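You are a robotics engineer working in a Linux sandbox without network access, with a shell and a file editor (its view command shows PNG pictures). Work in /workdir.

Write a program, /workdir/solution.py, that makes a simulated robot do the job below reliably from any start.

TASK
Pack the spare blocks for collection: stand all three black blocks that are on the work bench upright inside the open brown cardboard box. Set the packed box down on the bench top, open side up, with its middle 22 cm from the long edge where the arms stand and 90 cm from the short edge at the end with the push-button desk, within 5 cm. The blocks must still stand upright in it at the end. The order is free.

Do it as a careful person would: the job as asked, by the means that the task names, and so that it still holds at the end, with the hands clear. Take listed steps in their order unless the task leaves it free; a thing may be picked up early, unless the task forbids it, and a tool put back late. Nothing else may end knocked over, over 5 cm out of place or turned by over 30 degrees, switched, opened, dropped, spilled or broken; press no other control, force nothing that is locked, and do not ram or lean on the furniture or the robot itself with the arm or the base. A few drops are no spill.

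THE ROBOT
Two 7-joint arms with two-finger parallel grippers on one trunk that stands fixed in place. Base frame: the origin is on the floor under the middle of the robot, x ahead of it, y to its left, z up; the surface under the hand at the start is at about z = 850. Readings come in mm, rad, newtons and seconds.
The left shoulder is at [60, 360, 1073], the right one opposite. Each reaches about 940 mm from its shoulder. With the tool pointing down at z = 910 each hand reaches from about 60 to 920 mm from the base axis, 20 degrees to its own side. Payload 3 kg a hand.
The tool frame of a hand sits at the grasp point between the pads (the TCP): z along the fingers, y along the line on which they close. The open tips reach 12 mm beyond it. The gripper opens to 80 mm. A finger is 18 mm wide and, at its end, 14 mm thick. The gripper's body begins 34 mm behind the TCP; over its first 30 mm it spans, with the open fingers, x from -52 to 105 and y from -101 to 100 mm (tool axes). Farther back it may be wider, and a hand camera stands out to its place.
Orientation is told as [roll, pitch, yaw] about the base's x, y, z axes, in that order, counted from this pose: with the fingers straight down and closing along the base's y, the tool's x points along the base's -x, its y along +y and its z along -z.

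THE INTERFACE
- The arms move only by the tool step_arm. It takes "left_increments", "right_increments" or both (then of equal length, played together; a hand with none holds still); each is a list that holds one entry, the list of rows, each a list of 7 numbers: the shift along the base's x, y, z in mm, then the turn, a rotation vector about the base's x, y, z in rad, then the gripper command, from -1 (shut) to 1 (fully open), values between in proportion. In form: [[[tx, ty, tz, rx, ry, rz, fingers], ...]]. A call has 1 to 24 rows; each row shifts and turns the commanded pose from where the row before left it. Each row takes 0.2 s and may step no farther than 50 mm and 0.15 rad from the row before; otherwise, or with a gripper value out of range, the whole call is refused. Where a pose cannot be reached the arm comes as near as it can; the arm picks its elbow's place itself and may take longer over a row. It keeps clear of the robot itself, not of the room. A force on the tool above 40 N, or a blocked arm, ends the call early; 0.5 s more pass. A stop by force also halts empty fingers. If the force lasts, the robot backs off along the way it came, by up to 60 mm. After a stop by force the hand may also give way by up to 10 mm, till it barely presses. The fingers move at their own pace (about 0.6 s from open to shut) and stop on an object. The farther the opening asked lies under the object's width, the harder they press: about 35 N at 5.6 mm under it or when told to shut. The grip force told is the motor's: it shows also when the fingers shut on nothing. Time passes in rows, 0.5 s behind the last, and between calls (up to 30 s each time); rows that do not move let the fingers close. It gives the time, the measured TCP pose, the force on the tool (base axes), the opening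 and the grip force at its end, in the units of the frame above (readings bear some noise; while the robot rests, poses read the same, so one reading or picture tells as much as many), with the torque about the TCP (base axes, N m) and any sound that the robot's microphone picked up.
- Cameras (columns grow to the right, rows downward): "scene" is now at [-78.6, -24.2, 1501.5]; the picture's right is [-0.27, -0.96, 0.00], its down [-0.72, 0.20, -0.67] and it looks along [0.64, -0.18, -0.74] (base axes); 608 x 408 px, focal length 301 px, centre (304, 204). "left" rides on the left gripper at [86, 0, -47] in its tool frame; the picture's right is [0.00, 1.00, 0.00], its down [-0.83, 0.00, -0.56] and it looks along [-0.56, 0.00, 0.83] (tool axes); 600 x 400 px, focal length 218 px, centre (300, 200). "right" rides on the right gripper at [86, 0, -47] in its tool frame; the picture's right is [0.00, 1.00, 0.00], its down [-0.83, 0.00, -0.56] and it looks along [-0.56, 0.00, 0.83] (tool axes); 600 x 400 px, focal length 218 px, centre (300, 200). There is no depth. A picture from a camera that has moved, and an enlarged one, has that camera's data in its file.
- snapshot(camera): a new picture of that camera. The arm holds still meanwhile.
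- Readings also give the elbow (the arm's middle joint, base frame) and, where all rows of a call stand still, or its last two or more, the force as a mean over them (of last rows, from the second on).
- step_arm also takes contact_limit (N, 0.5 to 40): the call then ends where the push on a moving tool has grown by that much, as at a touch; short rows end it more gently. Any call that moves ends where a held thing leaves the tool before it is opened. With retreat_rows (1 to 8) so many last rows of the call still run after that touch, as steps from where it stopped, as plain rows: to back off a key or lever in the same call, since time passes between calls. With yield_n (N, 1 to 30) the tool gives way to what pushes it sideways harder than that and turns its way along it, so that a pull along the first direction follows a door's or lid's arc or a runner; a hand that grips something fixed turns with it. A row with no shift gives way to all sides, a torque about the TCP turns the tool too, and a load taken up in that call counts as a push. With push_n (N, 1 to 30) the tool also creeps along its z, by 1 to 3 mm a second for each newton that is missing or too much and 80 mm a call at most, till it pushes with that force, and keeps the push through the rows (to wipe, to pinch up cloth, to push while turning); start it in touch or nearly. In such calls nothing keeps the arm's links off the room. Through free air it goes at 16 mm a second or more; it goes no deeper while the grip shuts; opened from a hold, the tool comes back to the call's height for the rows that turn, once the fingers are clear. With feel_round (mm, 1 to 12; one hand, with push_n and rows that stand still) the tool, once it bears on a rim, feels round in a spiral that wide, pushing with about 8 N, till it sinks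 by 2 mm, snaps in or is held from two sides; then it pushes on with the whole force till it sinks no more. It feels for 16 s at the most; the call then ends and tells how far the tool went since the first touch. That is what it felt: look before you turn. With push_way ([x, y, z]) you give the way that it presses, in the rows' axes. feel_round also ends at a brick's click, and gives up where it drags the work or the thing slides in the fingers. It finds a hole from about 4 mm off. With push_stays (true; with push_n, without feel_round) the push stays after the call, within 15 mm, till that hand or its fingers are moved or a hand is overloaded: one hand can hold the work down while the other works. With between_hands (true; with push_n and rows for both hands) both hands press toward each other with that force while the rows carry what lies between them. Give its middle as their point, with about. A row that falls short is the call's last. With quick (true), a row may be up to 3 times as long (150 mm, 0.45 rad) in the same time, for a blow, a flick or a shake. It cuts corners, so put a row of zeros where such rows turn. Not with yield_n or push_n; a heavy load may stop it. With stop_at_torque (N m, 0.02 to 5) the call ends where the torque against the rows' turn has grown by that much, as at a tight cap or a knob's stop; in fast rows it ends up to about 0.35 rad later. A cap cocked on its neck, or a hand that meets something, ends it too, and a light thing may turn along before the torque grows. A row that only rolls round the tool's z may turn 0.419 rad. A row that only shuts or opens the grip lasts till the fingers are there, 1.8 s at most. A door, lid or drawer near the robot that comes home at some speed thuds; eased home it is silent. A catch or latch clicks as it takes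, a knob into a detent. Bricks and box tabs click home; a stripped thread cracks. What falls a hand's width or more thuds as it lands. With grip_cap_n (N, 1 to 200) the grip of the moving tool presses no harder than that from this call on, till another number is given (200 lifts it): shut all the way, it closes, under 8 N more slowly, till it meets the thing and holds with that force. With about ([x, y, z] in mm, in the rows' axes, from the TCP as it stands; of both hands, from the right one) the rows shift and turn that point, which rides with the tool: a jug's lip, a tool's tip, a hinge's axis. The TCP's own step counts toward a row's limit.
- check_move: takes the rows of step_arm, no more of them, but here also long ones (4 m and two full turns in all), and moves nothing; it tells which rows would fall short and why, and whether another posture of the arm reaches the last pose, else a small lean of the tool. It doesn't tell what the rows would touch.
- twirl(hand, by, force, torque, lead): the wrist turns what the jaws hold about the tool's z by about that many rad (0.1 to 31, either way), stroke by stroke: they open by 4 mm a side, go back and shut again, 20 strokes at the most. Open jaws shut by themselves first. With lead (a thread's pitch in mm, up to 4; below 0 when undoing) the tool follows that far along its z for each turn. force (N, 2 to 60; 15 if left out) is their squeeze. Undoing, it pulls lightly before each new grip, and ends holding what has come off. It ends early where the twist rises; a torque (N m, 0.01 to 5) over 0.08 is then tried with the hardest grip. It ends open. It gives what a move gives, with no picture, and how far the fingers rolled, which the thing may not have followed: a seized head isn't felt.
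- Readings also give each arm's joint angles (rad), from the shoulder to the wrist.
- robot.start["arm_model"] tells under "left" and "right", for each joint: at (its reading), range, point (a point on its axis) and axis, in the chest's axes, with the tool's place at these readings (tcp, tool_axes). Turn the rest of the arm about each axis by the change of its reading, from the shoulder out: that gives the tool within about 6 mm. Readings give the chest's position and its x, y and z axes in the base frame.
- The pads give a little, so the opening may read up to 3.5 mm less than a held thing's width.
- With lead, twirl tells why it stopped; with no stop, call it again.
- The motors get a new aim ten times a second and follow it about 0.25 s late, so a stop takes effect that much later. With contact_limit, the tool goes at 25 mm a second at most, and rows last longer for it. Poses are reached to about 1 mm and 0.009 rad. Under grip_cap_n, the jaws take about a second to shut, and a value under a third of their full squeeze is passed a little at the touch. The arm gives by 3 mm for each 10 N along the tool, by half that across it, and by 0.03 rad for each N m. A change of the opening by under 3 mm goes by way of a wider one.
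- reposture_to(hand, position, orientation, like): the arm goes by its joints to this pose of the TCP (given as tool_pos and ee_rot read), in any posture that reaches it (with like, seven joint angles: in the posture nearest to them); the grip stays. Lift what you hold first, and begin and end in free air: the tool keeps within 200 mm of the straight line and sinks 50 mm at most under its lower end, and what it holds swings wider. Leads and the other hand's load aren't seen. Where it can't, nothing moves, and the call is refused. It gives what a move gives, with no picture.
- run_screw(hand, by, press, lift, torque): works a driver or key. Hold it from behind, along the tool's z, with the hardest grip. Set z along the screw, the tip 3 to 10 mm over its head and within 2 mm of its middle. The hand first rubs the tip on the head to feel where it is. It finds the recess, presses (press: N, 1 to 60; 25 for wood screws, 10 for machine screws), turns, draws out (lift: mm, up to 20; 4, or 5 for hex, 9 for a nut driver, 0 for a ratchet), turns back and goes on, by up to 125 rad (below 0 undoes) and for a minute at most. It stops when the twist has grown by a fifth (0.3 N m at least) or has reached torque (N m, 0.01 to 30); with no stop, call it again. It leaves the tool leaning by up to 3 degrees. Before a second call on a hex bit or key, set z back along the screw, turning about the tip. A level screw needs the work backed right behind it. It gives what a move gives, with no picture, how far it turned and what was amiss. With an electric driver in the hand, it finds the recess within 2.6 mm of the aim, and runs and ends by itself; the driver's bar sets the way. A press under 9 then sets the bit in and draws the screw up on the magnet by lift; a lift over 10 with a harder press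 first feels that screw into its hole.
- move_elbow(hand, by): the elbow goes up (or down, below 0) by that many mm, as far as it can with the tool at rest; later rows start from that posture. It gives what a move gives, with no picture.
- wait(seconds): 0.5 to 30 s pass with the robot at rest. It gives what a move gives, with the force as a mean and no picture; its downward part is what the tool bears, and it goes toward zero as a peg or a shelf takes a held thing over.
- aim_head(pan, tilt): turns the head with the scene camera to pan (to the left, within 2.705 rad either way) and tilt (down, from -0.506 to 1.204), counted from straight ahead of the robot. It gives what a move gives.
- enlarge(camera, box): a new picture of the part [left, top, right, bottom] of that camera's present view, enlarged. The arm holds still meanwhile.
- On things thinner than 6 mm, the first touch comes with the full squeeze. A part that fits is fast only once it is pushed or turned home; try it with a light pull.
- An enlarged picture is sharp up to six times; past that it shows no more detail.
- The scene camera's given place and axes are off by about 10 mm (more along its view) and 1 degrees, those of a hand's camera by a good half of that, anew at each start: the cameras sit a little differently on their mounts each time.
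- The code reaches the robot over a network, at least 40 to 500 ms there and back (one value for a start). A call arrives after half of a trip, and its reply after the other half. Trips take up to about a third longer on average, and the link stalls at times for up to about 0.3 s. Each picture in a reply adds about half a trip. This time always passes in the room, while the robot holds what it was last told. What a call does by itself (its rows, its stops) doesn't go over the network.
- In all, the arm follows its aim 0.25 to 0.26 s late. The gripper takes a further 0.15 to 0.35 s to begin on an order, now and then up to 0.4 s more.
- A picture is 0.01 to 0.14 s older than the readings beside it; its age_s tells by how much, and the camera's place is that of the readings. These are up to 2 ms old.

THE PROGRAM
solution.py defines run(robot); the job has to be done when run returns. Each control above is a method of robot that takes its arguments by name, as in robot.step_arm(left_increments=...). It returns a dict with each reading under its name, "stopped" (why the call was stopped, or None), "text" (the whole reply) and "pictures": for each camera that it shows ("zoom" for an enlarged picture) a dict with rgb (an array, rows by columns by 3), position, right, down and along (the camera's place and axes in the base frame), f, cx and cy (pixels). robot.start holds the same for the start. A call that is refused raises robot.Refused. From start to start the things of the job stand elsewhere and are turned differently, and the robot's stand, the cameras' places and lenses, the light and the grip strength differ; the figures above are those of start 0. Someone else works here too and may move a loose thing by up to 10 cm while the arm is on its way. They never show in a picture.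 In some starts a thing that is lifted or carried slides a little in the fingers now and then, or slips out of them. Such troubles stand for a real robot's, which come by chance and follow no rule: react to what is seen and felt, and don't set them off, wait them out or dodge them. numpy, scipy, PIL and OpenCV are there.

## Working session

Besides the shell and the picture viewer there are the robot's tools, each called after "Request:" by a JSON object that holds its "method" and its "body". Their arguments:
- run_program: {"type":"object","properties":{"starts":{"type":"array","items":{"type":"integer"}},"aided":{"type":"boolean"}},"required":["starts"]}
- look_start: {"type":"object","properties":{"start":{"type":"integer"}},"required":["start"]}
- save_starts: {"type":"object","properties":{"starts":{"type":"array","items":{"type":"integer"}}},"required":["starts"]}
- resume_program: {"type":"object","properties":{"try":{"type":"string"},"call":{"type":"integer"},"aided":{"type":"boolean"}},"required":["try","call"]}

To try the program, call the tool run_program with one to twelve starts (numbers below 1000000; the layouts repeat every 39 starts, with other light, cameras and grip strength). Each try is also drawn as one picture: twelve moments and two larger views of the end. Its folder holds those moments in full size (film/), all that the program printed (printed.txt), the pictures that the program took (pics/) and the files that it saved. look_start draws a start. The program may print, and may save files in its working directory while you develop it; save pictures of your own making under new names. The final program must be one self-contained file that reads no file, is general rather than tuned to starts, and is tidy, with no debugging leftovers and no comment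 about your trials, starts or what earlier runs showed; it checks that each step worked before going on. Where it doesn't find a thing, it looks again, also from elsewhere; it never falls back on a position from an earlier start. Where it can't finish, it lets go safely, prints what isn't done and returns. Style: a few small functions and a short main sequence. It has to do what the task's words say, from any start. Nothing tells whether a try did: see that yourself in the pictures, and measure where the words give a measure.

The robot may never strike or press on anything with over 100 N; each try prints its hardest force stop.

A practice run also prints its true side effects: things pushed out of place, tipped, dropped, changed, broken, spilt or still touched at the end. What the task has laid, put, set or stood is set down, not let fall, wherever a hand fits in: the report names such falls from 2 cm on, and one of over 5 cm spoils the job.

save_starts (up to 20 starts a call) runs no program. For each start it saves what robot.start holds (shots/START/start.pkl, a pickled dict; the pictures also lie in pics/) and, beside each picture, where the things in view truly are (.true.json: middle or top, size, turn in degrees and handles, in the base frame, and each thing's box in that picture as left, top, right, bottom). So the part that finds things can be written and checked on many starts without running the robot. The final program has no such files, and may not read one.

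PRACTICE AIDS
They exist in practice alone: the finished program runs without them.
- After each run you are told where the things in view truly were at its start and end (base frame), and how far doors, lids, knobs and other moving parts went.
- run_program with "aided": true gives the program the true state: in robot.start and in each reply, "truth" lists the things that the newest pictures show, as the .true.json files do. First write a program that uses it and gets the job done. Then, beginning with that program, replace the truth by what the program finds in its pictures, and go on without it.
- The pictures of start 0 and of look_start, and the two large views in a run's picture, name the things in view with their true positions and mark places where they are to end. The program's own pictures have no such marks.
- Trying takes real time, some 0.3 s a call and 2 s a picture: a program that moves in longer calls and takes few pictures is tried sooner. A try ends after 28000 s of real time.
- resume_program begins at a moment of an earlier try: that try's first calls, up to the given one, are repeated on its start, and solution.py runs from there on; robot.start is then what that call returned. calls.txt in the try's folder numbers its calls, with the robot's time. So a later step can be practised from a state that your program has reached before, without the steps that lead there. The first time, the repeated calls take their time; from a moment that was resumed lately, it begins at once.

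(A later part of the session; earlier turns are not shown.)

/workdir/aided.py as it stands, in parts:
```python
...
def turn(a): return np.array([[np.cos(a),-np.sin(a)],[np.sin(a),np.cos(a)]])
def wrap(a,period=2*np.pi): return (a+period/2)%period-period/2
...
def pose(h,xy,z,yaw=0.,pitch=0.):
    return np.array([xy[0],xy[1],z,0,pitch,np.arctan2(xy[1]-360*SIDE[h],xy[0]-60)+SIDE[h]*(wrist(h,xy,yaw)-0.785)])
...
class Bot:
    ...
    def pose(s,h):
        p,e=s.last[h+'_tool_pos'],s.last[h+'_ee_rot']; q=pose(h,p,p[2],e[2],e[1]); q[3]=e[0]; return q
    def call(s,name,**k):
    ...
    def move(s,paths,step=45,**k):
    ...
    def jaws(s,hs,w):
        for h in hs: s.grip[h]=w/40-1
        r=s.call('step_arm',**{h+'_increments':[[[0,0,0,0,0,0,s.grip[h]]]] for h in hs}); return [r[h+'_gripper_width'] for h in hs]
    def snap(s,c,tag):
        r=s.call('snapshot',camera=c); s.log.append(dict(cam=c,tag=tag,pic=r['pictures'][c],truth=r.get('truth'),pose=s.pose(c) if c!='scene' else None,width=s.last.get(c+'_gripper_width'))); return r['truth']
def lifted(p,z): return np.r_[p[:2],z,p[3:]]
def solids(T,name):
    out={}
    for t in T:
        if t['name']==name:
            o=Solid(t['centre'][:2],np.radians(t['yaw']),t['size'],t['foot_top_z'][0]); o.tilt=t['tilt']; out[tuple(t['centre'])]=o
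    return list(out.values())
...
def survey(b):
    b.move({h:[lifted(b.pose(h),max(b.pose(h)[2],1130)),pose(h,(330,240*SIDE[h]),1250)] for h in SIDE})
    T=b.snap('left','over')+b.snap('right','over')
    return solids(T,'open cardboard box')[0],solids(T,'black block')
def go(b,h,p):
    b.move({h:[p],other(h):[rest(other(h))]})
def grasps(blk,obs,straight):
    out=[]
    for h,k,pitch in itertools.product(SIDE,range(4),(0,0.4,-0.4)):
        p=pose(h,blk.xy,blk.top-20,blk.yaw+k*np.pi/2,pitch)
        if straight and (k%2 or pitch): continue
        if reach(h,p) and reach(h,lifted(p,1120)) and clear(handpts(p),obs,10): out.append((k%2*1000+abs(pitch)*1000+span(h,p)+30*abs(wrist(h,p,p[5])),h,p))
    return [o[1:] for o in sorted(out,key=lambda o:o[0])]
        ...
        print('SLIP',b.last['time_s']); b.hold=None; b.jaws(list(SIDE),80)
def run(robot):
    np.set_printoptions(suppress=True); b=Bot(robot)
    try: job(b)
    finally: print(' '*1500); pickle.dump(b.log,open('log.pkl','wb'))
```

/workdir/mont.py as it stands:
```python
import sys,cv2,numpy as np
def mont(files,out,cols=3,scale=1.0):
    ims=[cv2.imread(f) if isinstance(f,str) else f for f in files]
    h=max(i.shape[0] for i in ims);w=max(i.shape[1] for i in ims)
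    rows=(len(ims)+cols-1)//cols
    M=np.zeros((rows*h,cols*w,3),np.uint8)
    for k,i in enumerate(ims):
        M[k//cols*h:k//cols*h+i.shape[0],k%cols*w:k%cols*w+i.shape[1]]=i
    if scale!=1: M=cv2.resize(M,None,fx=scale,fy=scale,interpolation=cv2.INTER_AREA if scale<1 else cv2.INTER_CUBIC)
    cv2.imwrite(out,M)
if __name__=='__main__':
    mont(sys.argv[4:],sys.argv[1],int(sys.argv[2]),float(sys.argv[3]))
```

Request:
{"method": "run_program", "body": {"starts": [1,2,3,4,5,25], "aided": true}}

```text
start 1: the program ran to its end; ended at 223 s after 133 calls; force stops 0; side effects: none; picture: runs/007_start1/film.png
truly, at the start (base frame, mm): black block middle [379.0, 75.0, 898.0], turned 0.0 degrees; ship carton top [729.0, -56.0, 856.0], turned 59.0 degrees; black block middle [282.0, -3.0, 898.0], turned -37.0 degrees; black block middle [456.0, -157.0, 898.0], turned 177.0 degrees; open cardboard box middle [732.0, -56.0, 930.0], turned 59.0 degrees; work bench top [660.0, 100.0, 850.0], turned -90.0 degrees; plug gauge middle [619.0, 335.0, 856.0], turned -78.0 degrees; pivot bush middle [672.0, -435.0, 864.0], turned -131.0 degrees; pivot bush middle [602.0, -442.0, 863.0], turned -90.0 degrees; parts bin middle [660.0, -470.0, 885.0], turned -90.0 degrees; pivot bush middle [628.0, -458.0, 863.0], turned -50.0 degrees; pivot bush middle [598.0, -472.0, 863.0], turned -70.0 degrees; pivot bush middle [674.0, -490.0, 864.0], turned 34.0 degrees; pivot bush middle [627.0, -503.0, 864.0], turned -76.0 degrees; cap screw middle [797.0, -453.0, 859.0], turned 8.0 degrees; cap screw middle [821.0, -458.0, 859.0], turned 20.0 degrees
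truly, at the end (base frame, mm): black block middle [419.0, -99.0, 904.0], turned -180.0 degrees; ship carton top [456.0, -100.0, 856.0], turned 90.0 degrees; black block middle [502.0, -65.0, 904.0], turned -180.0 degrees; black block middle [503.0, -132.0, 904.0], turned -180.0 degrees; open cardboard box middle [459.0, -98.0, 930.0], turned 90.0 degrees; work bench top [660.0, 100.0, 850.0], turned -90.0 degrees
truly, parts that move: stop button slides from 0 (shut) to 4 (open) mm: -0 at the start, -0 to -0 on the way, -0 at the end; line start button slides from 0 (shut) to 4 (open) mm: -0 at the start, -0 to -0 on the way, -0 at the end; reset button slides from 0 (shut) to 4 (open) mm: -0 at the start, -0 to -0 on the way, -0 at the end; emergency stop button slides from 0 (shut) to 7 (open) mm: 0 at the start, 0 to 0 on the way, 0 at the end; parts scale tare button slides from 0 (shut) to 2 (open) mm: -0 at the start, -0 to -0 on the way, -0 at the end; near belt button slides from 0 (shut) to 4 (open) mm: -0 at the start, -0 to -0 on the way, -0 at the end; far belt button slides from 0 (shut) to 4 (open) mm: -0 at the start, -0 to -0 on the way, -0 at the end
0.192]
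box by left 117 3.141592653589793 701.398930901921
  short left [631.71   4.26 984.     0.     0.    -2.11] [-5.41  2.14 -3.8   0.    0.    0.  ] [0.297, 0.463, 0.304, 1.689, -0.162, 1.011, -1.454]
box grip [13.2] [[-0.4, 0.1, 0.8]] t 61.3
box up [(-0.8, 13.2)]
box there 879.0 1 [(-2.0, 13.3)]
box down [(np.float64(980.6), [0.6, -0.2, -1.9], 13.3)]
pack <[379.  75.] 0 [72. 36. 96.]> left
grip left 35.9 21.7 t 89.9
   put -0.1 [-0.7, 0.4, -2.0] t 108.2
pack <[282.  -3.] -37 [72. 36. 96.]> right
grip right 35.9 20.9 t 135.7
   put -0.2 [0.3, 0.7, -2.1] t 152.4
pack <[ 430. -421.] 180 [72. 36. 96.]> right
grip right 36.0 21.0 t 173.3
   put 1.1 [-0.6, 0.2, -3.5] t 187.9
box grip [15.4] [[-0.6, -2.3, 0.4], [0.0, -0.7, -0.2]] t 205.7
box grip [13.3] [[0.1, -2.5, 0.9], [0.0, -0.1, -0.2]] t 207.3
box up [(-4.7, 15.3), (-5.9, 13.3)]
box there 875.0 0 [(-5.7, 15.3), (-6.4, 13.2)]
box down [(np.float64(983.9), [0.0, -0.9, -5.3], 15.3), (np.float64(985.8), [-1.0, -1.1, -6.5], 13.2)]
DONE

start 2: the program ran to its end; ended at 243 s after 139 calls; force stops 0; side effects: none; picture: runs/007_start2/film.png
truly, at the start (base frame, mm): black block middle [417.0, 170.0, 898.0], turned -98.0 degrees; black block middle [321.0, -64.0, 898.0], turned -89.0 degrees; black block middle [455.0, -165.0, 898.0], turned -67.0 degrees; open cardboard box middle [739.0, 22.0, 930.0], turned 81.0 degrees; work bench top [710.0, 250.0, 850.0], turned -90.0 degrees; pivot bush middle [652.0, -292.0, 863.0], turned -90.0 degrees; pivot bush middle [678.0, -308.0, 863.0], turned -50.0 degrees; pivot bush middle [648.0, -322.0, 863.0], turned -70.0 degrees; parts bin middle [710.0, -320.0, 885.0], turned -90.0 degrees; pivot bush middle [722.0, -285.0, 864.0], turned -131.0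 degrees; pivot bush middle [677.0, -353.0, 864.0], turned -76.0 degrees; pivot bush middle [724.0, -340.0, 864.0], turned 34.0 degrees; line start button middle [725.0, -475.0, 943.0], slid to -0.0 (shut 0.0, open 4.0); far belt button middle [815.0, -475.0, 943.0], slid to -0.0 (shut 0.0, open 4.0); cap screw middle [871.0, -308.0, 859.0], turned 20.0 degrees; cap screw middle [867.0, -354.0, 859.0], turned 94.0 degrees
truly, at the end (base frame, mm): black block middle [467.0, 52.0, 904.0], turned 180.0 degrees; ship carton top [507.0, 51.0, 856.0], turned 90.0 degrees; black block middle [548.0, 87.0, 904.0], turned -179.0 degrees; black block middle [551.0, 19.0, 904.0], turned 180.0 degrees; open cardboard box middle [510.0, 53.0, 930.0], turned 90.0 degrees; work bench top [710.0, 250.0, 850.0], turned -90.0 degrees; plug gauge middle [547.0, 485.0, 856.0], turned -78.0 degrees
truly, parts that move: line start button slides from 0 (shut) to 4 (open) mm: -0 at the start, -0 to -0 on the way, -0 at the end; far belt button slides from 0 (shut) to 4 (open) mm: -0 at the start, -0 to -0 on the way, -0 at the end; emergency stop button slides from 0 (shut) to 7 (open) mm: 0 at the start, 0 to 0 on the way, 0 at the end; reset button slides from 0 (shut) to 4 (open) mm: -0 at the start, -0 to -0 on the way, -0 at the end; parts scale tare button slides from 0 (shut) to 2 (open) mm: -0 at the start, -0 to -0 on the way, -0 at the end; stop button slides from 0 (shut) to 4 (open) mm: -0 at the start, -0 to -0 on the way, -0 at the end
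 t 20.3
   put 2.5 [-0.7, 0.2, -3.2] t 30.0
park <[417. 170.] -98 [72. 36. 96.]> left 45
grip left 36.0 33.3 t 49.8
   put -1.2 [-0.6, -0.3, -2.6] t 59.2
box by left 117 3.141592653589793 677.5461072519154
box grip [12.6] [[0.4, 0.0, -0.2]] t 77.7
box up [(-2.3, 12.5)]
box there 878.0 0 [(-1.4, 12.5)]
box down [(np.float64(983.5), [0.2, -0.2, -0.7], 12.5)]
pack <[440. 381.] 0 [72. 36. 96.]> left
grip left 35.8 33.1 t 106.2
   put 0.9 [0.2, -0.4, -3.1] t 125.0
pack <[321. -64.] -89 [72. 36. 96.]> right
grip right 35.8 32.7 t 151.5
   put 1.8 [0.3, 0.1, -1.5] t 167.1
pack <[ 439. -259.] 180 [72. 36. 96.]> right
grip right 35.7 33.0 t 190.3
   put -2.1 [-0.6, -0.8, -2.5] t 205.5
box grip [15.4] [[0.6, -2.0, 0.6], [-0.5, -0.6, 0.3]] t 224.4
box grip [13.3] [[0.9, -1.6, 0.4], [0.1, -2.5, -0.1]] t 226.1
box up [(-5.8, 15.4), (-5.9, 13.3)]
box there 874.0 1 [(-7.2, 15.4), (-4.6, 13.2)]
box down [(np.float64(985.6), [1.1, 0.1, -5.8], 15.3), (np.float64(983.8), [-1.5, -1.9, -0.1], 13.2)]
DONE

start 3: the program ran to its end; ended at 94 s after 60 calls; force stops 0; side effects: block tipped; block was dropped, not set down; black block was let fall 7 cm into its place; picture: runs/007_start3/film.png
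truly, at the start (base frame, mm): black block middle [328.0, 245.0, 898.0], turned -72.0 degrees; black block middle [399.0, 40.0, 898.0], turned -145.0 degrees; black block middle [554.0, -41.0, 898.0], turned -4.0 degrees; open cardboard box middle [791.0, 4.0, 930.0], turned -103.0 degrees; work bench top [710.0, 150.0, 850.0], turned -90.0 degrees; plug gauge middle [626.0, 495.0, 856.0], turned -78.0 degrees; pivot bush middle [652.0, -392.0, 863.0], turned -90.0 degrees; pivot bush middle [648.0, -422.0, 863.0], turned -70.0 degrees; pivot bush middle [678.0, -408.0, 863.0], turned -50.0 degrees; parts scale tare button middle [644.0, 585.0, 869.0], slid to -0.0 (shut 0.0, open 2.0); parts bin middle [710.0, -420.0, 885.0], turned -90.0 degrees; pivot bush middle [677.0, -453.0, 864.0], turned -76.0 degrees; pivot bush middle [724.0, -440.0, 864.0], turned 34.0 degrees; parts scale middle [730.0, 640.0, 859.0], turned -90.0 degrees
truly, at the end (base frame, mm): black block middle [328.0, 245.0, 898.0], turned -72.0 degrees; ship carton top [794.0, 6.0, 856.0], turned -103.0 degrees; black block middle [454.0, 249.0, 898.0], turned -7.0 degrees; black block middle [548.0, -167.0, 868.0], turned -10.0 degrees; open cardboard box middle [791.0, 4.0, 930.0], turned -103.0 degrees; work bench top [710.0, 150.0, 850.0], turned -90.0 degrees
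truly, parts that move: parts scale tare button slides from 0 (shut) to 2 (open) mm: -0 at the start, -0 to -0 on the way, -0 at the end; stop button slides from 0 (shut) to 4 (open) mm: -0 at the start, -0 to -0 on the way, -0 at the end; reset button slides from 0 (shut) to 4 (open) mm: -0 at the start, -0 to -0 on the way, -0 at the end; line start button slides from 0 (shut) to 4 (open) mm: -0 at the start, -0 to -0 on the way, -0 at the end
5], [589.1, -46.3, 970.8]] [79.8, 0.0]
SLIP 65.1
park <[575. -38.] -12 [72. 36. 96.]> right 45
grip right 36.2 31.1 t 80.4
   SLIDE [-0.  0. 77.  0.] -> [ 26.  68. 121.  90.] dt 4.8 z 971 w 0.0 F [-1.0, -1.6, -0.2]
  !! 54 85.2 stopped in row 8 (right hand): the held thing left the tool; the commanded pose is now the measured one ['stopped in row 8 (right hand): the held thing left the tool; the commanded pose is now the measured one'] [[329.0, 498.3, 1250.9], [516.6, -233.1, 971.0]] [79.8, 0.0]
SLIP 85.2
FALLEN <[791.   4.] -103 [348. 267. 160.]> [<[328. 245.] -72 [72. 36. 96.]>, <[454. 249.] -7 [72. 36. 96.]>, <[ 548. -167.] -10 [72. 36. 96.]>] [(0, 850.0), (0, 850.0), (90, 850.0)]
  short right [ 851.      4.   1200.      0.      0.35    0.  ] [-186.6   -86.3    17.5     0.     -0.13   -0.  ] [0.26, 0.796, 0.429, 0.485, -0.202, 2.087, 0.517]
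  short left [ 330.  500. 1250.    0.    0.   -0.] [ -0.3 -91.4  -0.1  -0.    0.    0. ] [0.009, -0.878, -0.108, 2.347, -0.082, 1.67, -0.068]

start 4: the program ran to its end; ended at 60 s after 36 calls; force stops 0; side effects: block tipped; picture: runs/007_start4/film.png
truly, at the start (base frame, mm): black block middle [346.0, 9.0, 898.0], turned 34.0 degrees; black block middle [427.0, -202.0, 898.0], turned -26.0 degrees; black block middle [463.0, -354.0, 898.0], turned 177.0 degrees; open cardboard box middle [691.0, -58.0, 930.0], turned -63.0 degrees; work bench top [710.0, 150.0, 850.0], turned -90.0 degrees; pivot bush middle [652.0, -392.0, 863.0], turned -90.0 degrees; pivot bush middle [648.0, -422.0, 863.0], turned -70.0 degrees; pivot bush middle [678.0, -408.0, 863.0], turned -50.0 degrees; pivot bush middle [677.0, -453.0, 864.0], turned -76.0 degrees; parts bin middle [710.0, -420.0, 885.0], turned -90.0 degrees; pivot bush middle [722.0, -384.0, 864.0], turned -131.0 degrees; pivot bush middle [724.0, -439.0, 864.0], turned 34.0 degrees; plug gauge middle [626.0, 325.0, 856.0], turned -78.0 degrees
truly, at the end (base frame, mm): black block middle [371.0, 180.0, 886.0], turned -104.0 degrees; ship carton top [693.0, -55.0, 856.0], turned -63.0 degrees; black block middle [399.0, -455.0, 898.0], turned -177.0 degrees; black block middle [463.0, -354.0, 898.0], turned 177.0 degrees; open cardboard box middle [691.0, -58.0, 930.0], turned -63.0 degrees; work bench top [710.0, 150.0, 850.0], turned -90.0 degrees
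truly, parts that move: stop button slides from 0 (shut) to 4 (open) mm: -0 at the start, -0 to -0 on the way, -0 at the end; reset button slides from 0 (shut) to 4 (open) mm: -0 at the start, -0 to -0 on the way, -0 at the end; emergency stop button slides from 0 (shut) to 7 (open) mm: 0 at the start, 0 to 0 on the way, 0 at the end; parts scale tare button slides from 0 (shut) to 2 (open) mm: -0 at the start, -0 to -0 on the way, -0 at the end; far belt button slides from 0 (shut) to 4 (open) mm: -0 at the start, -0 to -0 on the way, -0 at the end; line start button slides from 0 (shut) to 4 (open) mm: -0 at the start, -0 to -0 on the way, -0 at the end
1249.3], [399.6, -460.1, 1048.1]] [80.1, 0.2]
SLIP 29.1
park <[346.   9.] 34 [72. 36. 96.]> left 45
grip left 35.7 37.7 t 45.5
   SLIDE [ 1.  1. 76.  0.] -> [-23.   7. 121.  90.] dt 5.6 z 971 w 0.1 F [0.3, 0.3, 0.3]
  !! 30 51.1 stopped in row 13 (left hand): the held thing left the tool; the commanded pose is now the measured one ['stopped in row 13 (left hand): the held thing left the tool; the commanded pose is now the measured one'] [[376.2, 156.8, 970.8], [329.2, -500.3, 1248.6]] [0.1, 79.7]
SLIP 51.1
FALLEN <[691. -58.] -63 [348. 267. 160.]> [<[371. 180.] -104 [72. 36. 96.]>, <[ 399. -455.] -177 [72. 36. 96.]>, <[ 463. -354.] 177 [72. 36. 96.]>] [(90, 850.0), (0, 850.0), (0, 850.0)]
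  short right [ 751.    -58.   1200.      0.      0.35    0.  ] [-87.8  -39.5    7.     0.    -0.07   0.01] [0.243, 0.789, 0.375, 0.517, -0.138, 2.112, 0.485]
  short left [ 330.  500. 1250.    0.    0.   -0.] [ -1.2 -35.5  -1.5   0.   -0.   -0. ] [0.276, -0.922, -0.365, 2.318, -0.293, 1.705, 0.007]

start 5: the program ran to its end; ended at 265 s after 138 calls; force stops 0; side effects: none; picture: runs/007_start5/film.png
truly, at the start (base frame, mm): black block middle [586.0, 299.0, 898.0], turned 50.0 degrees; ship carton top [787.0, -101.0, 856.0], turned 46.0 degrees; black block middle [484.0, 33.0, 898.0], turned 45.0 degrees; black block middle [449.0, -198.0, 898.0], turned -97.0 degrees; open cardboard box middle [790.0, -102.0, 930.0], turned 46.0 degrees; work bench top [710.0, 150.0, 850.0], turned -90.0 degrees; pivot bush middle [652.0, -392.0, 863.0], turned -90.0 degrees; pivot bush middle [678.0, -408.0, 863.0], turned -50.0 degrees; pivot bush middle [648.0, -422.0, 863.0], turned -70.0 degrees; parts bin middle [710.0, -420.0, 885.0], turned -90.0 degrees; pivot bush middle [677.0, -453.0, 864.0], turned -76.0 degrees; pivot bush middle [724.0, -440.0, 864.0], turned 34.0 degrees; plug gauge middle [626.0, 489.0, 856.0], turned -78.0 degrees; line start button middle [725.0, -575.0, 943.0], slid to -0.0 (shut 0.0, open 4.0); cap screw middle [871.0, -408.0, 859.0], turned 20.0 degrees; parts scale tare button middle [644.0, 585.0, 869.0], slid to -0.0 (shut 0.0, open 2.0)
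truly, at the end (base frame, mm): black block middle [469.0, -49.0, 904.0], turned 0.0 degrees; ship carton top [507.0, -51.0, 856.0], turned 90.0 degrees; black block middle [554.0, -16.0, 904.0], turned -180.0 degrees; black block middle [554.0, -78.0, 904.0], turned -180.0 degrees; open cardboard box middle [510.0, -49.0, 930.0], turned 90.0 degrees; work bench top [710.0, 150.0, 850.0], turned -90.0 degrees
truly, parts that move: line start button slides from 0 (shut) to 4 (open) mm: -0 at the start, -0 to -0 on the way, -0 at the end; parts scale tare button slides from 0 (shut) to 2 (open) mm: -0 at the start, -0 to -0 on the way, -0 at the end; stop button slides from 0 (shut) to 4 (open) mm: -0 at the start, -0 to -0 on the way, -0 at the end; reset button slides from 0 (shut) to 4 (open) mm: -0 at the start, -0 to -0 on the way, -0 at the end; emergency stop button slides from 0 (shut) to 7 (open) mm: 0 at the start, 0 to 0 on the way, 0 at the end; far belt button slides from 0 (shut) to 4 (open) mm: -0 at the start, -0 to -0 on the way, -0 at the end
)]
box there 876.0 0 [(-2.3, 12.5)]
box down [(np.float64(983.7), [0.2, -0.1, -1.5], 12.5)]
pack <[586. 299.] 50 [72. 36. 96.]> left
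grip left 36.0 25.4 t 119.6
   put 0.0 [0.3, 0.8, -1.9] t 136.1
pack <[400. 259.] 180 [72. 36. 96.]> left
grip left 36.2 26.3 t 165.2
   put -1.5 [0.9, -0.4, -2.4] t 181.7
pack <[ 441. -359.] 180 [72. 36. 96.]> right
  short right [ 441. -359. 1080.    0.    0.   -0.] [-3.6  4.   2.9  0.   0.  -0. ] [-0.742, -0.689, 0.667, 2.546, 0.435, 1.208, -0.36]
grip right 36.0 26.1 t 207.6
   put 3.8 [-0.8, 0.7, -2.3] t 224.3
box grip [15.7] [[1.2, -0.3, 0.1], [0.9, 0.0, 0.6]] t 244.7
box grip [13.4] [[0.0, 2.6, 0.8], [-0.9, -3.7, 1.3]] t 246.4
box up [(-5.6, 15.8), (-6.3, 13.5)]
  short left [ 510.  107. 1012.    0.    0.   -0.] [ 0.2  1.3 -6.6  0.   0.   0. ] [0.749, -0.016, -0.239, 2.267, -0.007, 0.892, 0.518]
box there 873.0 1 [(-5.1, 15.8), (-6.0, 13.5)]
box down [(np.float64(982.7), [-0.2, 0.9, -1.1], 15.8), (np.float64(982.3), [1.4, -0.5, -1.0], 13.4)]
DONE

start 25: the program crashed; ended at 66 s after 37 calls; force stops 0; side effects: block is still touched; picture: runs/007_start25/film.png
truly, at the start (base frame, mm): black block middle [588.0, -85.0, 898.0], turned -94.0 degrees; black block middle [407.0, -293.0, 898.0], turned -77.0 degrees; black block middle [620.0, -492.0, 898.0], turned 113.0 degrees; open cardboard box middle [812.0, -177.0, 930.0], turned 178.0 degrees; work bench top [760.0, 100.0, 850.0], turned -90.0 degrees; pivot bush middle [698.0, -472.0, 863.0], turned -70.0 degrees; pivot bush middle [702.0, -442.0, 863.0], turned -90.0 degrees; pivot bush middle [728.0, -458.0, 863.0], turned -50.0 degrees; pivot bush middle [727.0, -503.0, 864.0], turned -76.0 degrees; parts bin middle [760.0, -470.0, 885.0], turned -90.0 degrees; pivot bush middle [772.0, -434.0, 864.0], turned -131.0 degrees; pivot bush middle [774.0, -489.0, 864.0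], turned 34.0 degrees; line start button middle [775.0, -625.0, 943.0], slid to -0.0 (shut 0.0, open 4.0); plug gauge middle [676.0, 223.0, 856.0], turned -78.0 degrees; far belt button middle [865.0, -625.0, 943.0], slid to -0.0 (shut 0.0, open 4.0)
truly, at the end (base frame, mm): black block middle [528.0, -557.0, 898.0], turned 0.0 degrees; black block middle [452.0, -440.0, 898.0], turned 180.0 degrees; black block middle [620.0, -492.0, 898.0], turned 113.0 degrees; open cardboard box middle [812.0, -177.0, 930.0], turned 178.0 degrees; work bench top [760.0, 100.0, 850.0], turned -90.0 degrees; pivot bush middle [698.0, -472.0, 863.0], turned -70.0 degrees; pivot bush middle [727.0, -503.0, 864.0], turned -76.0 degrees; pivot bush middle [728.0, -458.0, 863.0], turned -50.0 degrees; parts bin middle [760.0, -470.0, 885.0], turned -90.0 degrees; pivot bush middle [774.0, -489.0, 864.0], turned 34.0 degrees; pivot bush middle [772.0, -434.0, 864.0], turned -131.0 degrees; oil cup middle [660.0, -870.0, 885.0], turned -90.0 degrees; line direction switch middle [950.0, -625.0, 947.0], turned to -40.0 degrees (shut -40.0, open 40.0)
truly, parts that move: line start button slides from 0 (shut) to 4 (open) mm: -0 at the start, -0 to -0 on the way, -0 at the end; far belt button slides from 0 (shut) to 4 (open) mm: -0 at the start, -0 to -0 on the way, -0 at the end; line direction switch turns from -40 (shut) to 40 (open) degrees: -40 at the start, -40 to -40 on the way, -40 at the end; emergency stop button slides from 0 (shut) to 7 (open) mm: 0 at the start, 0 to 0 on the way, 0 at the end
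                                                                                                                                                                                                                                                                                                                                                                                                                                                                                                                                                                                                                                                                                                                                                                                                                                                                                                                                                                                                                                                                                                                                                                                                                                                                                                                                                                                                                                           
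Traceback (most recent call last):
  File "solution.py", line 171, in run
    try: job(b)
         ~~~^^^
  File "solution.py", line 149, in job
    put(b,h,q)
    ~~~^^^^^^^
  File "solution.py", line 101, in put
    b.jaws([h],b.last[h+'_gripper_width']+10); b.move({h:[lifted(b.pose(h),p[2]+45)]},step=15); b.move({h:[lifted(p,1100)]}); b.jaws([h],80)
    ~~~~~~^^^^^^^^^^^^^^^^^^^^^^^^^^^^^^^^^^^
  File "solution.py", line 63, in jaws
    r=s.call('step_arm',**{h+'_increments':[[[0,0,0,0,0,0,s.grip[h]]]] for h in hs}); return [r[h+'_gripper_width'] for h in hs]
  File "solution.py", line 32, in call
    r=getattr(s.r,name)(**k); s.n+=1
Refused: 1.0499999999999998 is not a number from -1 to 1
```

```bash
cd /workdir; for s in 1 2 3 4 5 25; do echo == $s; grep -E 'SLIDE|SLIP|MOVED|^park|^grip|!!|short' runs/007_start$s/printed.txt | cut -c1-170 | head -14; done
```

```text
== 1
park <[ 456. -157.] 177 [72. 36. 96.]> right 45
grip right 36.0 21.2 t 17.2
   SLIDE [-1.  0. 76.  0.] -> [ -1.  -1. 121.   0.] dt 3.0 z 971 w 0.1 F [0.9, -0.2, 0.7]
  !! 14 20.2 stopped in row 4 (right hand): the held thing left the tool; the commanded pose is now the measured one ['stopped in row 4 (right hand): the held thing left 
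SLIP 20.2
park <[ 456. -157.] 177 [72. 36. 96.]> right 45
grip right 36.0 21.1 t 34.4
   SLIDE [-1.  0. 75.  0.] -> [-1. -0. 89.  0.] dt 7.6 z 939 w 36.0 F [0.2, 0.7, -1.5]
  short left [ 330.  240. 1250.    0.    0.    0.] [-4.8  2.2 -3.   0.   0.   0. ] [0.021, -0.859, 0.236, 2.328, 0.176, 1.656, 0.192]
  short left [631.71   4.26 984.     0.     0.    -2.11] [-5.41  2.14 -3.8   0.    0.    0.  ] [0.297, 0.463, 0.304, 1.689, -0.162, 1.011, -1.454]
grip left 35.9 21.7 t 89.9
grip right 35.9 20.9 t 135.7
grip right 36.0 21.0 t 173.3
== 2
park <[ 455. -165.] -67 [72. 36. 96.]> right 45
grip right 35.6 33.2 t 20.3
park <[417. 170.] -98 [72. 36. 96.]> left 45
grip left 36.0 33.3 t 49.8
grip left 35.8 33.1 t 106.2
grip right 35.8 32.7 t 151.5
grip right 35.7 33.0 t 190.3
== 3
park <[399.  40.] -145 [72. 36. 96.]> left 45
grip left 36.1 30.4 t 19.8
   SLIDE [ 0.  0. 77.  0.] -> [ 14. -31. 122.   0.] dt 8.0 z 972 w 0.3 F [-0.5, -0.3, 0.2]
  !! 15 27.8 stopped in row 21 (left hand): the held thing left the tool; the commanded pose is now the measured one ['stopped in row 21 (left hand): the held thing left 
SLIP 27.8
park <[554. -41.] -4 [72. 36. 96.]> right 45
grip right 35.9 31.3 t 42.6
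   SLIDE [-2.  0. 76.  0.] -> [ 37.   1. 121.   0.] dt 2.6 z 971 w 0.4 F [0.2, -0.7, -0.5]
  !! 28 46.1 stopped in row 1 (right hand): the held thing left the tool; the commanded pose is now the measured one ['stopped in row 1 (right hand): the held thing left 
SLIP 46.1
park <[590. -42.] -1 [72. 36. 96.]> right 45
grip right 35.8 31.0 t 61.5
   SLIDE [-1.  0. 77.  0.] -> [-15.   3. 121.   0.] dt 2.6 z 971 w 0.0 F [0.6, 0.8, 0.1]
   SLIDE [-15.   3. 121.   0.] -> [-14.   8. 121.   0.] dt 3.6 z 971 w 0.0 F [-1.0, -1.4, -0.1]
== 4
park <[ 427. -202.] -26 [72. 36. 96.]> right 121.0
grip right 35.8 36.5 t 20.1
   SLIDE [ 0. -0. 79.  0.] -> [ -0.   5. 198.   0.] dt 8.0 z 1048 w 0.2 F [0.3, 0.5, 0.2]
  !! 15 28.1 None ['heard: thud'] [[330.7, 501.1, 1249.1], [399.5, -460.4, 1047.6]] [80.1, 0.2]
  !! 17 29.1 stopped in row 1 (right hand): the held thing left the tool; the commanded pose is now the measured one ['stopped in row 1 (right hand): the held thing left 
SLIP 29.1
park <[346.   9.] 34 [72. 36. 96.]> left 45
grip left 35.7 37.7 t 45.5
   SLIDE [ 1.  1. 76.  0.] -> [-23.   7. 121.  90.] dt 5.6 z 971 w 0.1 F [0.3, 0.3, 0.3]
  !! 30 51.1 stopped in row 13 (left hand): the held thing left the tool; the commanded pose is now the measured one ['stopped in row 13 (left hand): the held thing left 
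SLIP 51.1
  short right [ 751.    -58.   1200.      0.      0.35    0.  ] [-87.8  -39.5    7.     0.    -0.07   0.01] [0.243, 0.789, 0.375, 0.517, -0.138, 2.112, 0.485]
  short left [ 330.  500. 1250.    0.    0.   -0.] [ -1.2 -35.5  -1.5   0.   -0.   -0. ] [0.276, -0.922, -0.365, 2.318, -0.293, 1.705, 0.007]
== 5
park <[ 449. -198.] -97 [72. 36. 96.]> right 45
grip right 35.8 26.3 t 20.7
park <[484.  33.] 45 [72. 36. 96.]> left 45
grip left 36.0 26.1 t 53.6
grip left 36.0 25.4 t 119.6
grip left 36.2 26.3 t 165.2
  short right [ 441. -359. 1080.    0.    0.   -0.] [-3.6  4.   2.9  0.   0.  -0. ] [-0.742, -0.689, 0.667, 2.546, 0.435, 1.208, -0.36]
grip right 36.0 26.1 t 207.6
  short left [ 510.  107. 1012.    0.    0.   -0.] [ 0.2  1.3 -6.6  0.   0.   0. ] [0.749, -0.016, -0.239, 2.267, -0.007, 0.892, 0.518]
== 25
park <[ 407. -293.] -77 [72. 36. 96.]> right 45
grip right 35.9 32.9 t 22.2
park <[588. -85.] -94 [72. 36. 96.]> right 121.0
grip right 72.0 33.0 t 53.3
```

```bash
cd /workdir; grep -v '^ *$' runs/007_start3/printed.txt | cut -c1-130 | tail -14; sed -n '20,56p' runs/007_start3/calls.txt | tr '\n' ';'; python3 - <<'E'
import pickle,cv2
from mont import mont
L=pickle.load(open('runs/007_start3/log.pkl','rb'))
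I=[l for l in L if l['tag'] in('hover','held')]
print([(l['tag'],l['pose'][:3].round()) for l in I])
mont([l['pic']['rgb'][...,::-1] for l in I][:9],'v/m.png',3,0.8)
E
```

```text
park <[590. -42.] -1 [72. 36. 96.]> right 45
grip right 35.8 31.0 t 61.5
   SLIDE [-1.  0. 77.  0.] -> [-15.   3. 121.   0.] dt 2.6 z 971 w 0.0 F [0.6, 0.8, 0.1]
   SLIDE [-15.   3. 121.   0.] -> [-14.   8. 121.   0.] dt 3.6 z 971 w 0.0 F [-1.0, -1.4, -0.1]
  !! 41 65.1 stopped in row 2 (right hand): the held thing left the tool; the commanded pose is now the measured one ['stopped in 
SLIP 65.1
park <[575. -38.] -12 [72. 36. 96.]> right 45
grip right 36.2 31.1 t 80.4
   SLIDE [-0.  0. 77.  0.] -> [ 26.  68. 121.  90.] dt 4.8 z 971 w 0.0 F [-1.0, -1.6, -0.2]
  !! 54 85.2 stopped in row 8 (right hand): the held thing left the tool; the commanded pose is now the measured one ['stopped in 
SLIP 85.2
FALLEN <[791.   4.] -103 [348. 267. 160.]> [<[328. 245.] -72 [72. 36. 96.]>, <[454. 249.] -7 [72. 36. 96.]>, <[ 548. -167.] -10 [7
  short right [ 851.      4.   1200.      0.      0.35    0.  ] [-186.6   -86.3    17.5     0.     -0.13   -0.  ] [0.26, 0.796, 0.
  short left [ 330.  500. 1250.    0.    0.   -0.] [ -0.3 -91.4  -0.1  -0.    0.    0. ] [0.009, -0.878, -0.108, 2.347, -0.082, 1.
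20 36.0 s step_arm;21 37.5 s step_arm;22 37.6 s snapshot;23 41.2 s step_arm;24 42.6 s step_arm;25 42.8 s snapshot;26 43.8 s step_arm;27 45.2 s step_arm;28 46.1 s step_arm;29 47.9 s step_arm;30 51.2 s step_arm;31 51.3 s snapshot;32 51.6 s snapshot;33 54.7 s step_arm;34 56.1 s step_arm;35 56.3 s snapshot;36 59.9 s step_arm;37 61.5 s step_arm;38 61.7 s snapshot;39 62.6 s step_arm;40 64.1 s step_arm;41 65.1 s step_arm;42 66.5 s step_arm;43 70.0 s step_arm;44 70.2 s snapshot;45 70.4 s snapshot;46 73.6 s step_arm;47 75.0 s step_arm;48 75.2 s snapshot;49 78.7 s step_arm;50 80.4 s step_arm;51 80.6 s snapshot;52 81.5 s step_arm;53 83.0 s step_arm;54 85.2 s step_arm;55 86.7 s step_arm;56 89.8 s step_arm;[('hover', array([399.,  40., 993.])), ('held', array([399.,  41., 927.])), ('hover', array([554., -39., 992.])), ('held', array([556., -41., 926.])), ('hover', array([591., -42., 992.])), ('held', array([591., -42., 927.])), ('hover', array([576., -38., 991.])), ('held', array([576., -37., 927.]))]
```

View /workdir/v/m.png

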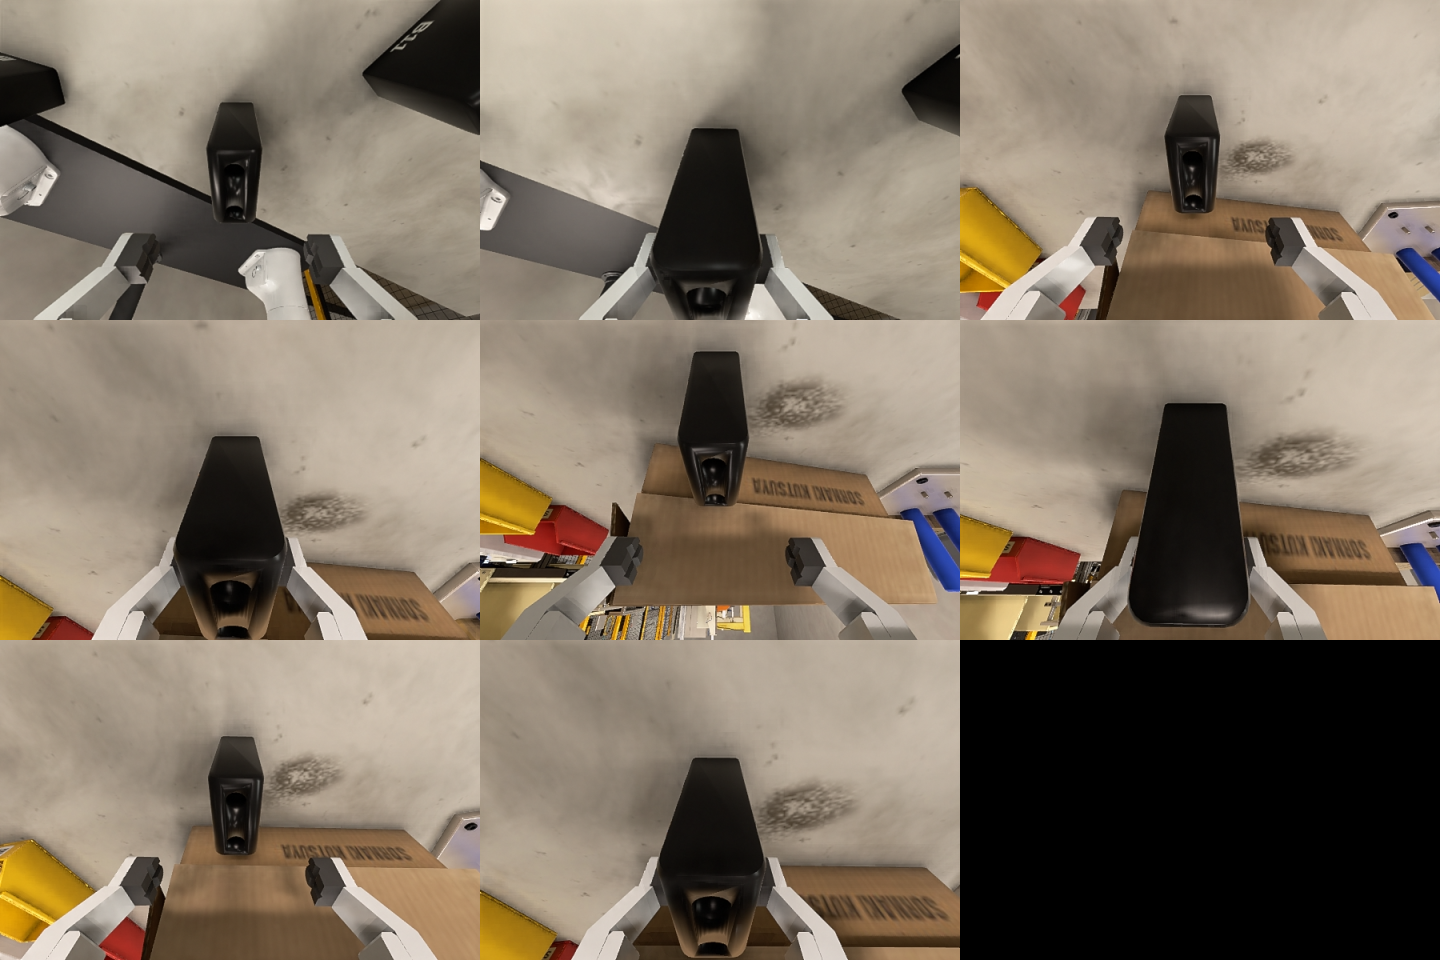

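```bash
cd /workdir; python3 - <<'E'
s=open('aided.py').read()
s=s[:s.index('def run(robot)')]+'''
def run(robot):
    np.set_printoptions(suppress=True); b=Bot(robot)
    box,blocks=survey(b)
    k=sorted(blocks,key=lambda k:abs(k.xy[0]-420))[0]
    h,p=grasps(k,[box]+[o for o in blocks if o is not k],True)[0]
    go(b,h,lifted(p,1080)); b.snap(h,'x')
    for depth in (31,31,31,31,31,31):
        k=min(solids(b.last['truth'],'black block'),key=lambda o:np.linalg.norm(o.xy-p[:2]))
        if k.tilt>5: print('fallen'); break
        p=pose(h,k.xy,946-depth,p[5]+wrap(k.yaw-p[5],np.pi))
        b.move({h:[lifted(p,980),p]},step=20); b.jaws([h],0); t0=b.last['time_s']; out=[]; v0=None
        for i in range(22):
            d=[0,0,15] if i<3 else [0,10*(-1)**(i//3),0]
            r=b.call('step_arm',**{h+'_increments':[[[*d,0,0,0,-1]]]}); q=b.pose(h)
            n=min(solids(r['truth'],'black block'),key=lambda o:np.linalg.norm(o.xy-q[:2])); v=np.r_[((n.xy-q[:2])@turn(q[5])).round(),round(q[2]-n.foot),n.tilt]
            if v0 is None or np.abs(v-v0).max()>2.5: out.append((round(r['time_s']-t0,1),v.tolist(),r[h+'_gripper_width'],r[h+'_finger_force'])); v0=v
            if r[h+'_gripper_width']<10: break
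        print('depth',depth,out); b.aim[h]=b.pose(h)
        if r[h+'_gripper_width']>10: b.move({h:[lifted(b.pose(h),900)]},contact_limit=4)
        b.jaws([h],80); b.move({h:[lifted(b.pose(h),1000)]})
    print(' '*1500)
'''
open('solution.py','w').write(s)
E
```

```text
(no output)
```

Request:
{"method": "run_program", "body": {"starts": [3,4,1], "aided": true}}

```text
start 3: the program ran to its end; ended at 149 s after 132 calls; force stops 0; side effects: none; picture: runs/008_start3/film.png
truly, at the start (base frame, mm): black block middle [328.0, 245.0, 898.0], turned -72.0 degrees; black block middle [399.0, 40.0, 898.0], turned -145.0 degrees; black block middle [554.0, -41.0, 898.0], turned -4.0 degrees; open cardboard box middle [791.0, 4.0, 930.0], turned -103.0 degrees; work bench top [710.0, 150.0, 850.0], turned -90.0 degrees; plug gauge middle [626.0, 495.0, 856.0], turned -78.0 degrees; pivot bush middle [652.0, -392.0, 863.0], turned -90.0 degrees; pivot bush middle [648.0, -422.0, 863.0], turned -70.0 degrees; pivot bush middle [678.0, -408.0, 863.0], turned -50.0 degrees; parts scale tare button middle [644.0, 585.0, 869.0], slid to -0.0 (shut 0.0, open 2.0); parts bin middle [710.0, -420.0, 885.0], turned -90.0 degrees; pivot bush middle [677.0, -453.0, 864.0], turned -76.0 degrees; pivot bush middle [724.0, -440.0, 864.0], turned 34.0 degrees; parts scale middle [730.0, 640.0, 859.0], turned -90.0 degrees
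truly, at the end (base frame, mm): black block middle [328.0, 245.0, 898.0], turned -72.0 degrees; black block middle [443.0, -1.0, 898.0], turned -152.0 degrees; black block middle [554.0, -41.0, 898.0], turned -4.0 degrees; open cardboard box middle [791.0, 4.0, 930.0], turned -103.0 degrees; work bench top [710.0, 150.0, 850.0], turned -90.0 degrees
truly, parts that move: parts scale tare button slides from 0 (shut) to 2 (open) mm: -0 at the start, -0 to -0 on the way, -0 at the end
depth 31 [(0.9, [-1.0, 0.0, 64.0, 0.0], 35.8, 31.1)]
depth 31 [(0.8, [1.0, -0.0, 64.0, 0.0], 35.7, 30.6)]
depth 31 [(0.9, [0.0, 0.0, 66.0, 1.0], 36.2, 30.8), (6.2, [-2.0, -0.0, 110.0, 0.0], 6.3, 0.1)]
depth 31 [(0.9, [-1.0, -0.0, 66.0, 0.0], 35.5, 31.2), (4.0, [-49.0, 3.0, 110.0, 0.0], 0.0, 22.6)]
depth 31 [(0.9, [1.0, -0.0, 66.0, 0.0], 36.2, 31.4)]
depth 31 [(0.9, [-1.0, -0.0, 65.0, 0.0], 36.0, 31.2)]

start 4: the program ran to its end; ended at 159 s after 152 calls; force stops 0; side effects: none; picture: runs/008_start4/film.png
truly, at the start (base frame, mm): black block middle [346.0, 9.0, 898.0], turned 34.0 degrees; black block middle [427.0, -202.0, 898.0], turned -26.0 degrees; black block middle [463.0, -354.0, 898.0], turned 177.0 degrees; open cardboard box middle [691.0, -58.0, 930.0], turned -63.0 degrees; work bench top [710.0, 150.0, 850.0], turned -90.0 degrees; pivot bush middle [652.0, -392.0, 863.0], turned -90.0 degrees; pivot bush middle [648.0, -422.0, 863.0], turned -70.0 degrees; pivot bush middle [678.0, -408.0, 863.0], turned -50.0 degrees; pivot bush middle [677.0, -453.0, 864.0], turned -76.0 degrees; parts bin middle [710.0, -420.0, 885.0], turned -90.0 degrees; pivot bush middle [722.0, -384.0, 864.0], turned -131.0 degrees; pivot bush middle [724.0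, -439.0, 864.0], turned 34.0 degrees; plug gauge middle [626.0, 325.0, 856.0], turned -78.0 degrees
truly, at the end (base frame, mm): black block middle [346.0, 9.0, 898.0], turned 34.0 degrees; black block middle [424.0, -270.0, 898.0], turned -28.0 degrees; black block middle [463.0, -354.0, 898.0], turned 177.0 degrees; open cardboard box middle [691.0, -58.0, 930.0], turned -63.0 degrees; work bench top [710.0, 150.0, 850.0], turned -90.0 degrees; pivot bush middle [648.0, -422.0, 863.0], turned -70.0 degrees; pivot bush middle [677.0, -453.0, 864.0], turned -76.0 degrees; parts bin middle [710.0, -420.0, 885.0], turned -90.0 degrees
depth 31 [(0.9, [0.0, 0.0, 66.0, 0.0], 35.8, 36.6)]
depth 31 [(1.0, [1.0, 1.0, 65.0, 0.0], 35.9, 37.2)]
depth 31 [(0.8, [1.0, -1.0, 64.0, 0.0], 36.0, 36.8)]
depth 31 [(0.8, [1.0, -0.0, 66.0, 0.0], 36.0, 36.5)]
depth 31 [(0.8, [1.0, -0.0, 66.0, 0.0], 35.8, 36.8), (6.5, [-1.0, 9.0, 110.0, 0.0], 8.2, 0.0)]
depth 31 [(0.8, [0.0, -0.0, 64.0, 0.0], 35.9, 36.8)]

start 1: the program ran to its end; ended at 159 s after 155 calls; force stops 0; side effects: none; picture: runs/008_start1/film.png
truly, at the start (base frame, mm): black block middle [379.0, 75.0, 898.0], turned 0.0 degrees; ship carton top [729.0, -56.0, 856.0], turned 59.0 degrees; black block middle [282.0, -3.0, 898.0], turned -37.0 degrees; black block middle [456.0, -157.0, 898.0], turned 177.0 degrees; open cardboard box middle [732.0, -56.0, 930.0], turned 59.0 degrees; work bench top [660.0, 100.0, 850.0], turned -90.0 degrees; plug gauge middle [619.0, 335.0, 856.0], turned -78.0 degrees; pivot bush middle [672.0, -435.0, 864.0], turned -131.0 degrees; pivot bush middle [602.0, -442.0, 863.0], turned -90.0 degrees; parts bin middle [660.0, -470.0, 885.0], turned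 -90.0 degrees; pivot bush middle [628.0, -458.0, 863.0], turned -50.0 degrees; pivot bush middle [598.0, -472.0, 863.0], turned -70.0 degrees; pivot bush middle [674.0, -490.0, 864.0], turned 34.0 degrees; pivot bush middle [627.0, -503.0, 864.0], turned -76.0 degrees; cap screw middle [797.0, -453.0, 859.0], turned 8.0 degrees; cap screw middle [821.0, -458.0, 859.0], turned 20.0 degrees
truly, at the end (base frame, mm): black block middle [379.0, 75.0, 898.0], turned 0.0 degrees; black block middle [282.0, -3.0, 898.0], turned -37.0 degrees; black block middle [478.0, -249.0, 898.0], turned 152.0 degrees; open cardboard box middle [732.0, -56.0, 930.0], turned 59.0 degrees; work bench top [660.0, 100.0, 850.0], turned -90.0 degrees; pivot bush middle [598.0, -472.0, 863.0], turned -70.0 degrees; parts bin middle [660.0, -470.0, 885.0], turned -90.0 degrees; pivot bush middle [627.0, -503.0, 864.0], turned -76.0 degrees; pivot bush middle [674.0, -490.0, 864.0], turned 34.0 degrees; line start button middle [675.0, -625.0, 943.0], slid to -0.0 (shut 0.0, open 4.0)
truly, parts that move: line start button slides from 0 (shut) to 4 (open) mm: -0 at the start, -0 to -0 on the way, -0 at the end
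depth 31 [(0.8, [1.0, 0.0, 64.0, 0.0], 35.9, 20.9)]
  !! 50 52.5 stopped in row 1 (right hand): the held thing left the tool; the commanded pose is now the measured one ['stopped in row 1 (right hand): the held thing left the tool; the commanded pose is now the measured one'] [[330.1, 498.8, 1251.0], [456.2, -177.1, 960.0]] [80.0, 0.1]
depth 31 [(0.8, [2.0, -0.0, 65.0, 0.0], 35.9, 20.9), (14.4, [-3.0, 1.0, 110.0, 0.0], 0.1, 16.3)]
depth 31 [(0.8, [0.0, 0.0, 65.0, 0.0], 36.0, 21.1), (14.8, [29.0, -10.0, 110.0, 0.0], 9.9, 0.0)]
depth 31 [(0.8, [-1.0, 0.0, 63.0, 0.0], 35.9, 21.4)]
depth 31 [(0.8, [0.0, -0.0, 65.0, 0.0], 36.0, 21.0)]
depth 31 [(0.8, [0.0, -0.0, 64.0, 0.0], 36.2, 21.3)]
```

```bash
cd /workdir; for s in 3 4 1; do echo == $s; grep -E 'depth|fallen|Error' runs/008_start$s/printed.txt | cut -c1-400; done
```

```text
== 3
depth 31 [(0.9, [-1.0, 0.0, 64.0, 0.0], 35.8, 31.1)]
depth 31 [(0.8, [1.0, -0.0, 64.0, 0.0], 35.7, 30.6)]
depth 31 [(0.9, [0.0, 0.0, 66.0, 1.0], 36.2, 30.8), (6.2, [-2.0, -0.0, 110.0, 0.0], 6.3, 0.1)]
depth 31 [(0.9, [-1.0, -0.0, 66.0, 0.0], 35.5, 31.2), (4.0, [-49.0, 3.0, 110.0, 0.0], 0.0, 22.6)]
depth 31 [(0.9, [1.0, -0.0, 66.0, 0.0], 36.2, 31.4)]
depth 31 [(0.9, [-1.0, -0.0, 65.0, 0.0], 36.0, 31.2)]
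== 4
depth 31 [(0.9, [0.0, 0.0, 66.0, 0.0], 35.8, 36.6)]
depth 31 [(1.0, [1.0, 1.0, 65.0, 0.0], 35.9, 37.2)]
depth 31 [(0.8, [1.0, -1.0, 64.0, 0.0], 36.0, 36.8)]
depth 31 [(0.8, [1.0, -0.0, 66.0, 0.0], 36.0, 36.5)]
depth 31 [(0.8, [1.0, -0.0, 66.0, 0.0], 35.8, 36.8), (6.5, [-1.0, 9.0, 110.0, 0.0], 8.2, 0.0)]
depth 31 [(0.8, [0.0, -0.0, 64.0, 0.0], 35.9, 36.8)]
== 1
depth 31 [(0.8, [1.0, 0.0, 64.0, 0.0], 35.9, 20.9)]
depth 31 [(0.8, [2.0, -0.0, 65.0, 0.0], 35.9, 20.9), (14.4, [-3.0, 1.0, 110.0, 0.0], 0.1, 16.3)]
depth 31 [(0.8, [0.0, 0.0, 65.0, 0.0], 36.0, 21.1), (14.8, [29.0, -10.0, 110.0, 0.0], 9.9, 0.0)]
depth 31 [(0.8, [-1.0, 0.0, 63.0, 0.0], 35.9, 21.4)]
depth 31 [(0.8, [0.0, -0.0, 65.0, 0.0], 36.0, 21.0)]
depth 31 [(0.8, [0.0, -0.0, 64.0, 0.0], 36.2, 21.3)]
```

```bash
cd /workdir; cat > data.py <<'E'
import pickle,glob,json,numpy as np
def logs(pat='runs/00[4-7]_*/log.pkl'):
    for f in sorted(glob.glob(pat)):
        yield f.split('/')[1],pickle.load(open(f,'rb'))
def shots():
    for i in range(26):
        s=pickle.load(open(f'shots/{i}/start.pkl','rb'))
        for c in ('left','right'):
            yield i,c,s['pictures'][c],json.load(open(f'shots/{i}/pics/000_{c}.true.json'))['things'],s
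E
python3 - <<'E'
import cv2,numpy as np
from data import *
from mont import mont
I=[];J=[]
for n,L in logs():
    print(n,[sum(l['tag']==t for l in L) for t in ('corner','over','hover','held','top','wall')])
    if n.startswith('007'):
        I+=[l for l in L if l['tag']=='over'][:2]
        J+=[l for l in L if l['tag']=='top'][-1:]
L=dict(logs())['007_start2']
K=[l for l in L if l['tag']=='held' and l['pose'][2]>1100]
mont([l['pic']['rgb'][...,::-1] for l in I[2:10]+J[:2]+J[4:5]+[l for l in L if l['tag']=='corner'][1:]+[K[1],K[3],K[5]]+[l for l in L if l['tag']=='wall'][-1:]],'v/m.png',4,0.75)
E
```

```text
004_start0 [0, 0, 0, 0, 0, 0]
004_start24 [0, 0, 0, 0, 0, 0]
005_start1 [2, 14, 4, 11, 4, 3]
005_start25 [2, 4, 1, 2, 0, 0]
007_start1 [2, 16, 5, 12, 4, 3]
007_start2 [2, 16, 5, 13, 4, 3]
007_start25 [2, 4, 2, 4, 0, 0]
007_start3 [2, 10, 4, 4, 1, 0]
007_start4 [2, 6, 2, 3, 1, 0]
007_start5 [2, 16, 5, 13, 4, 3]
```

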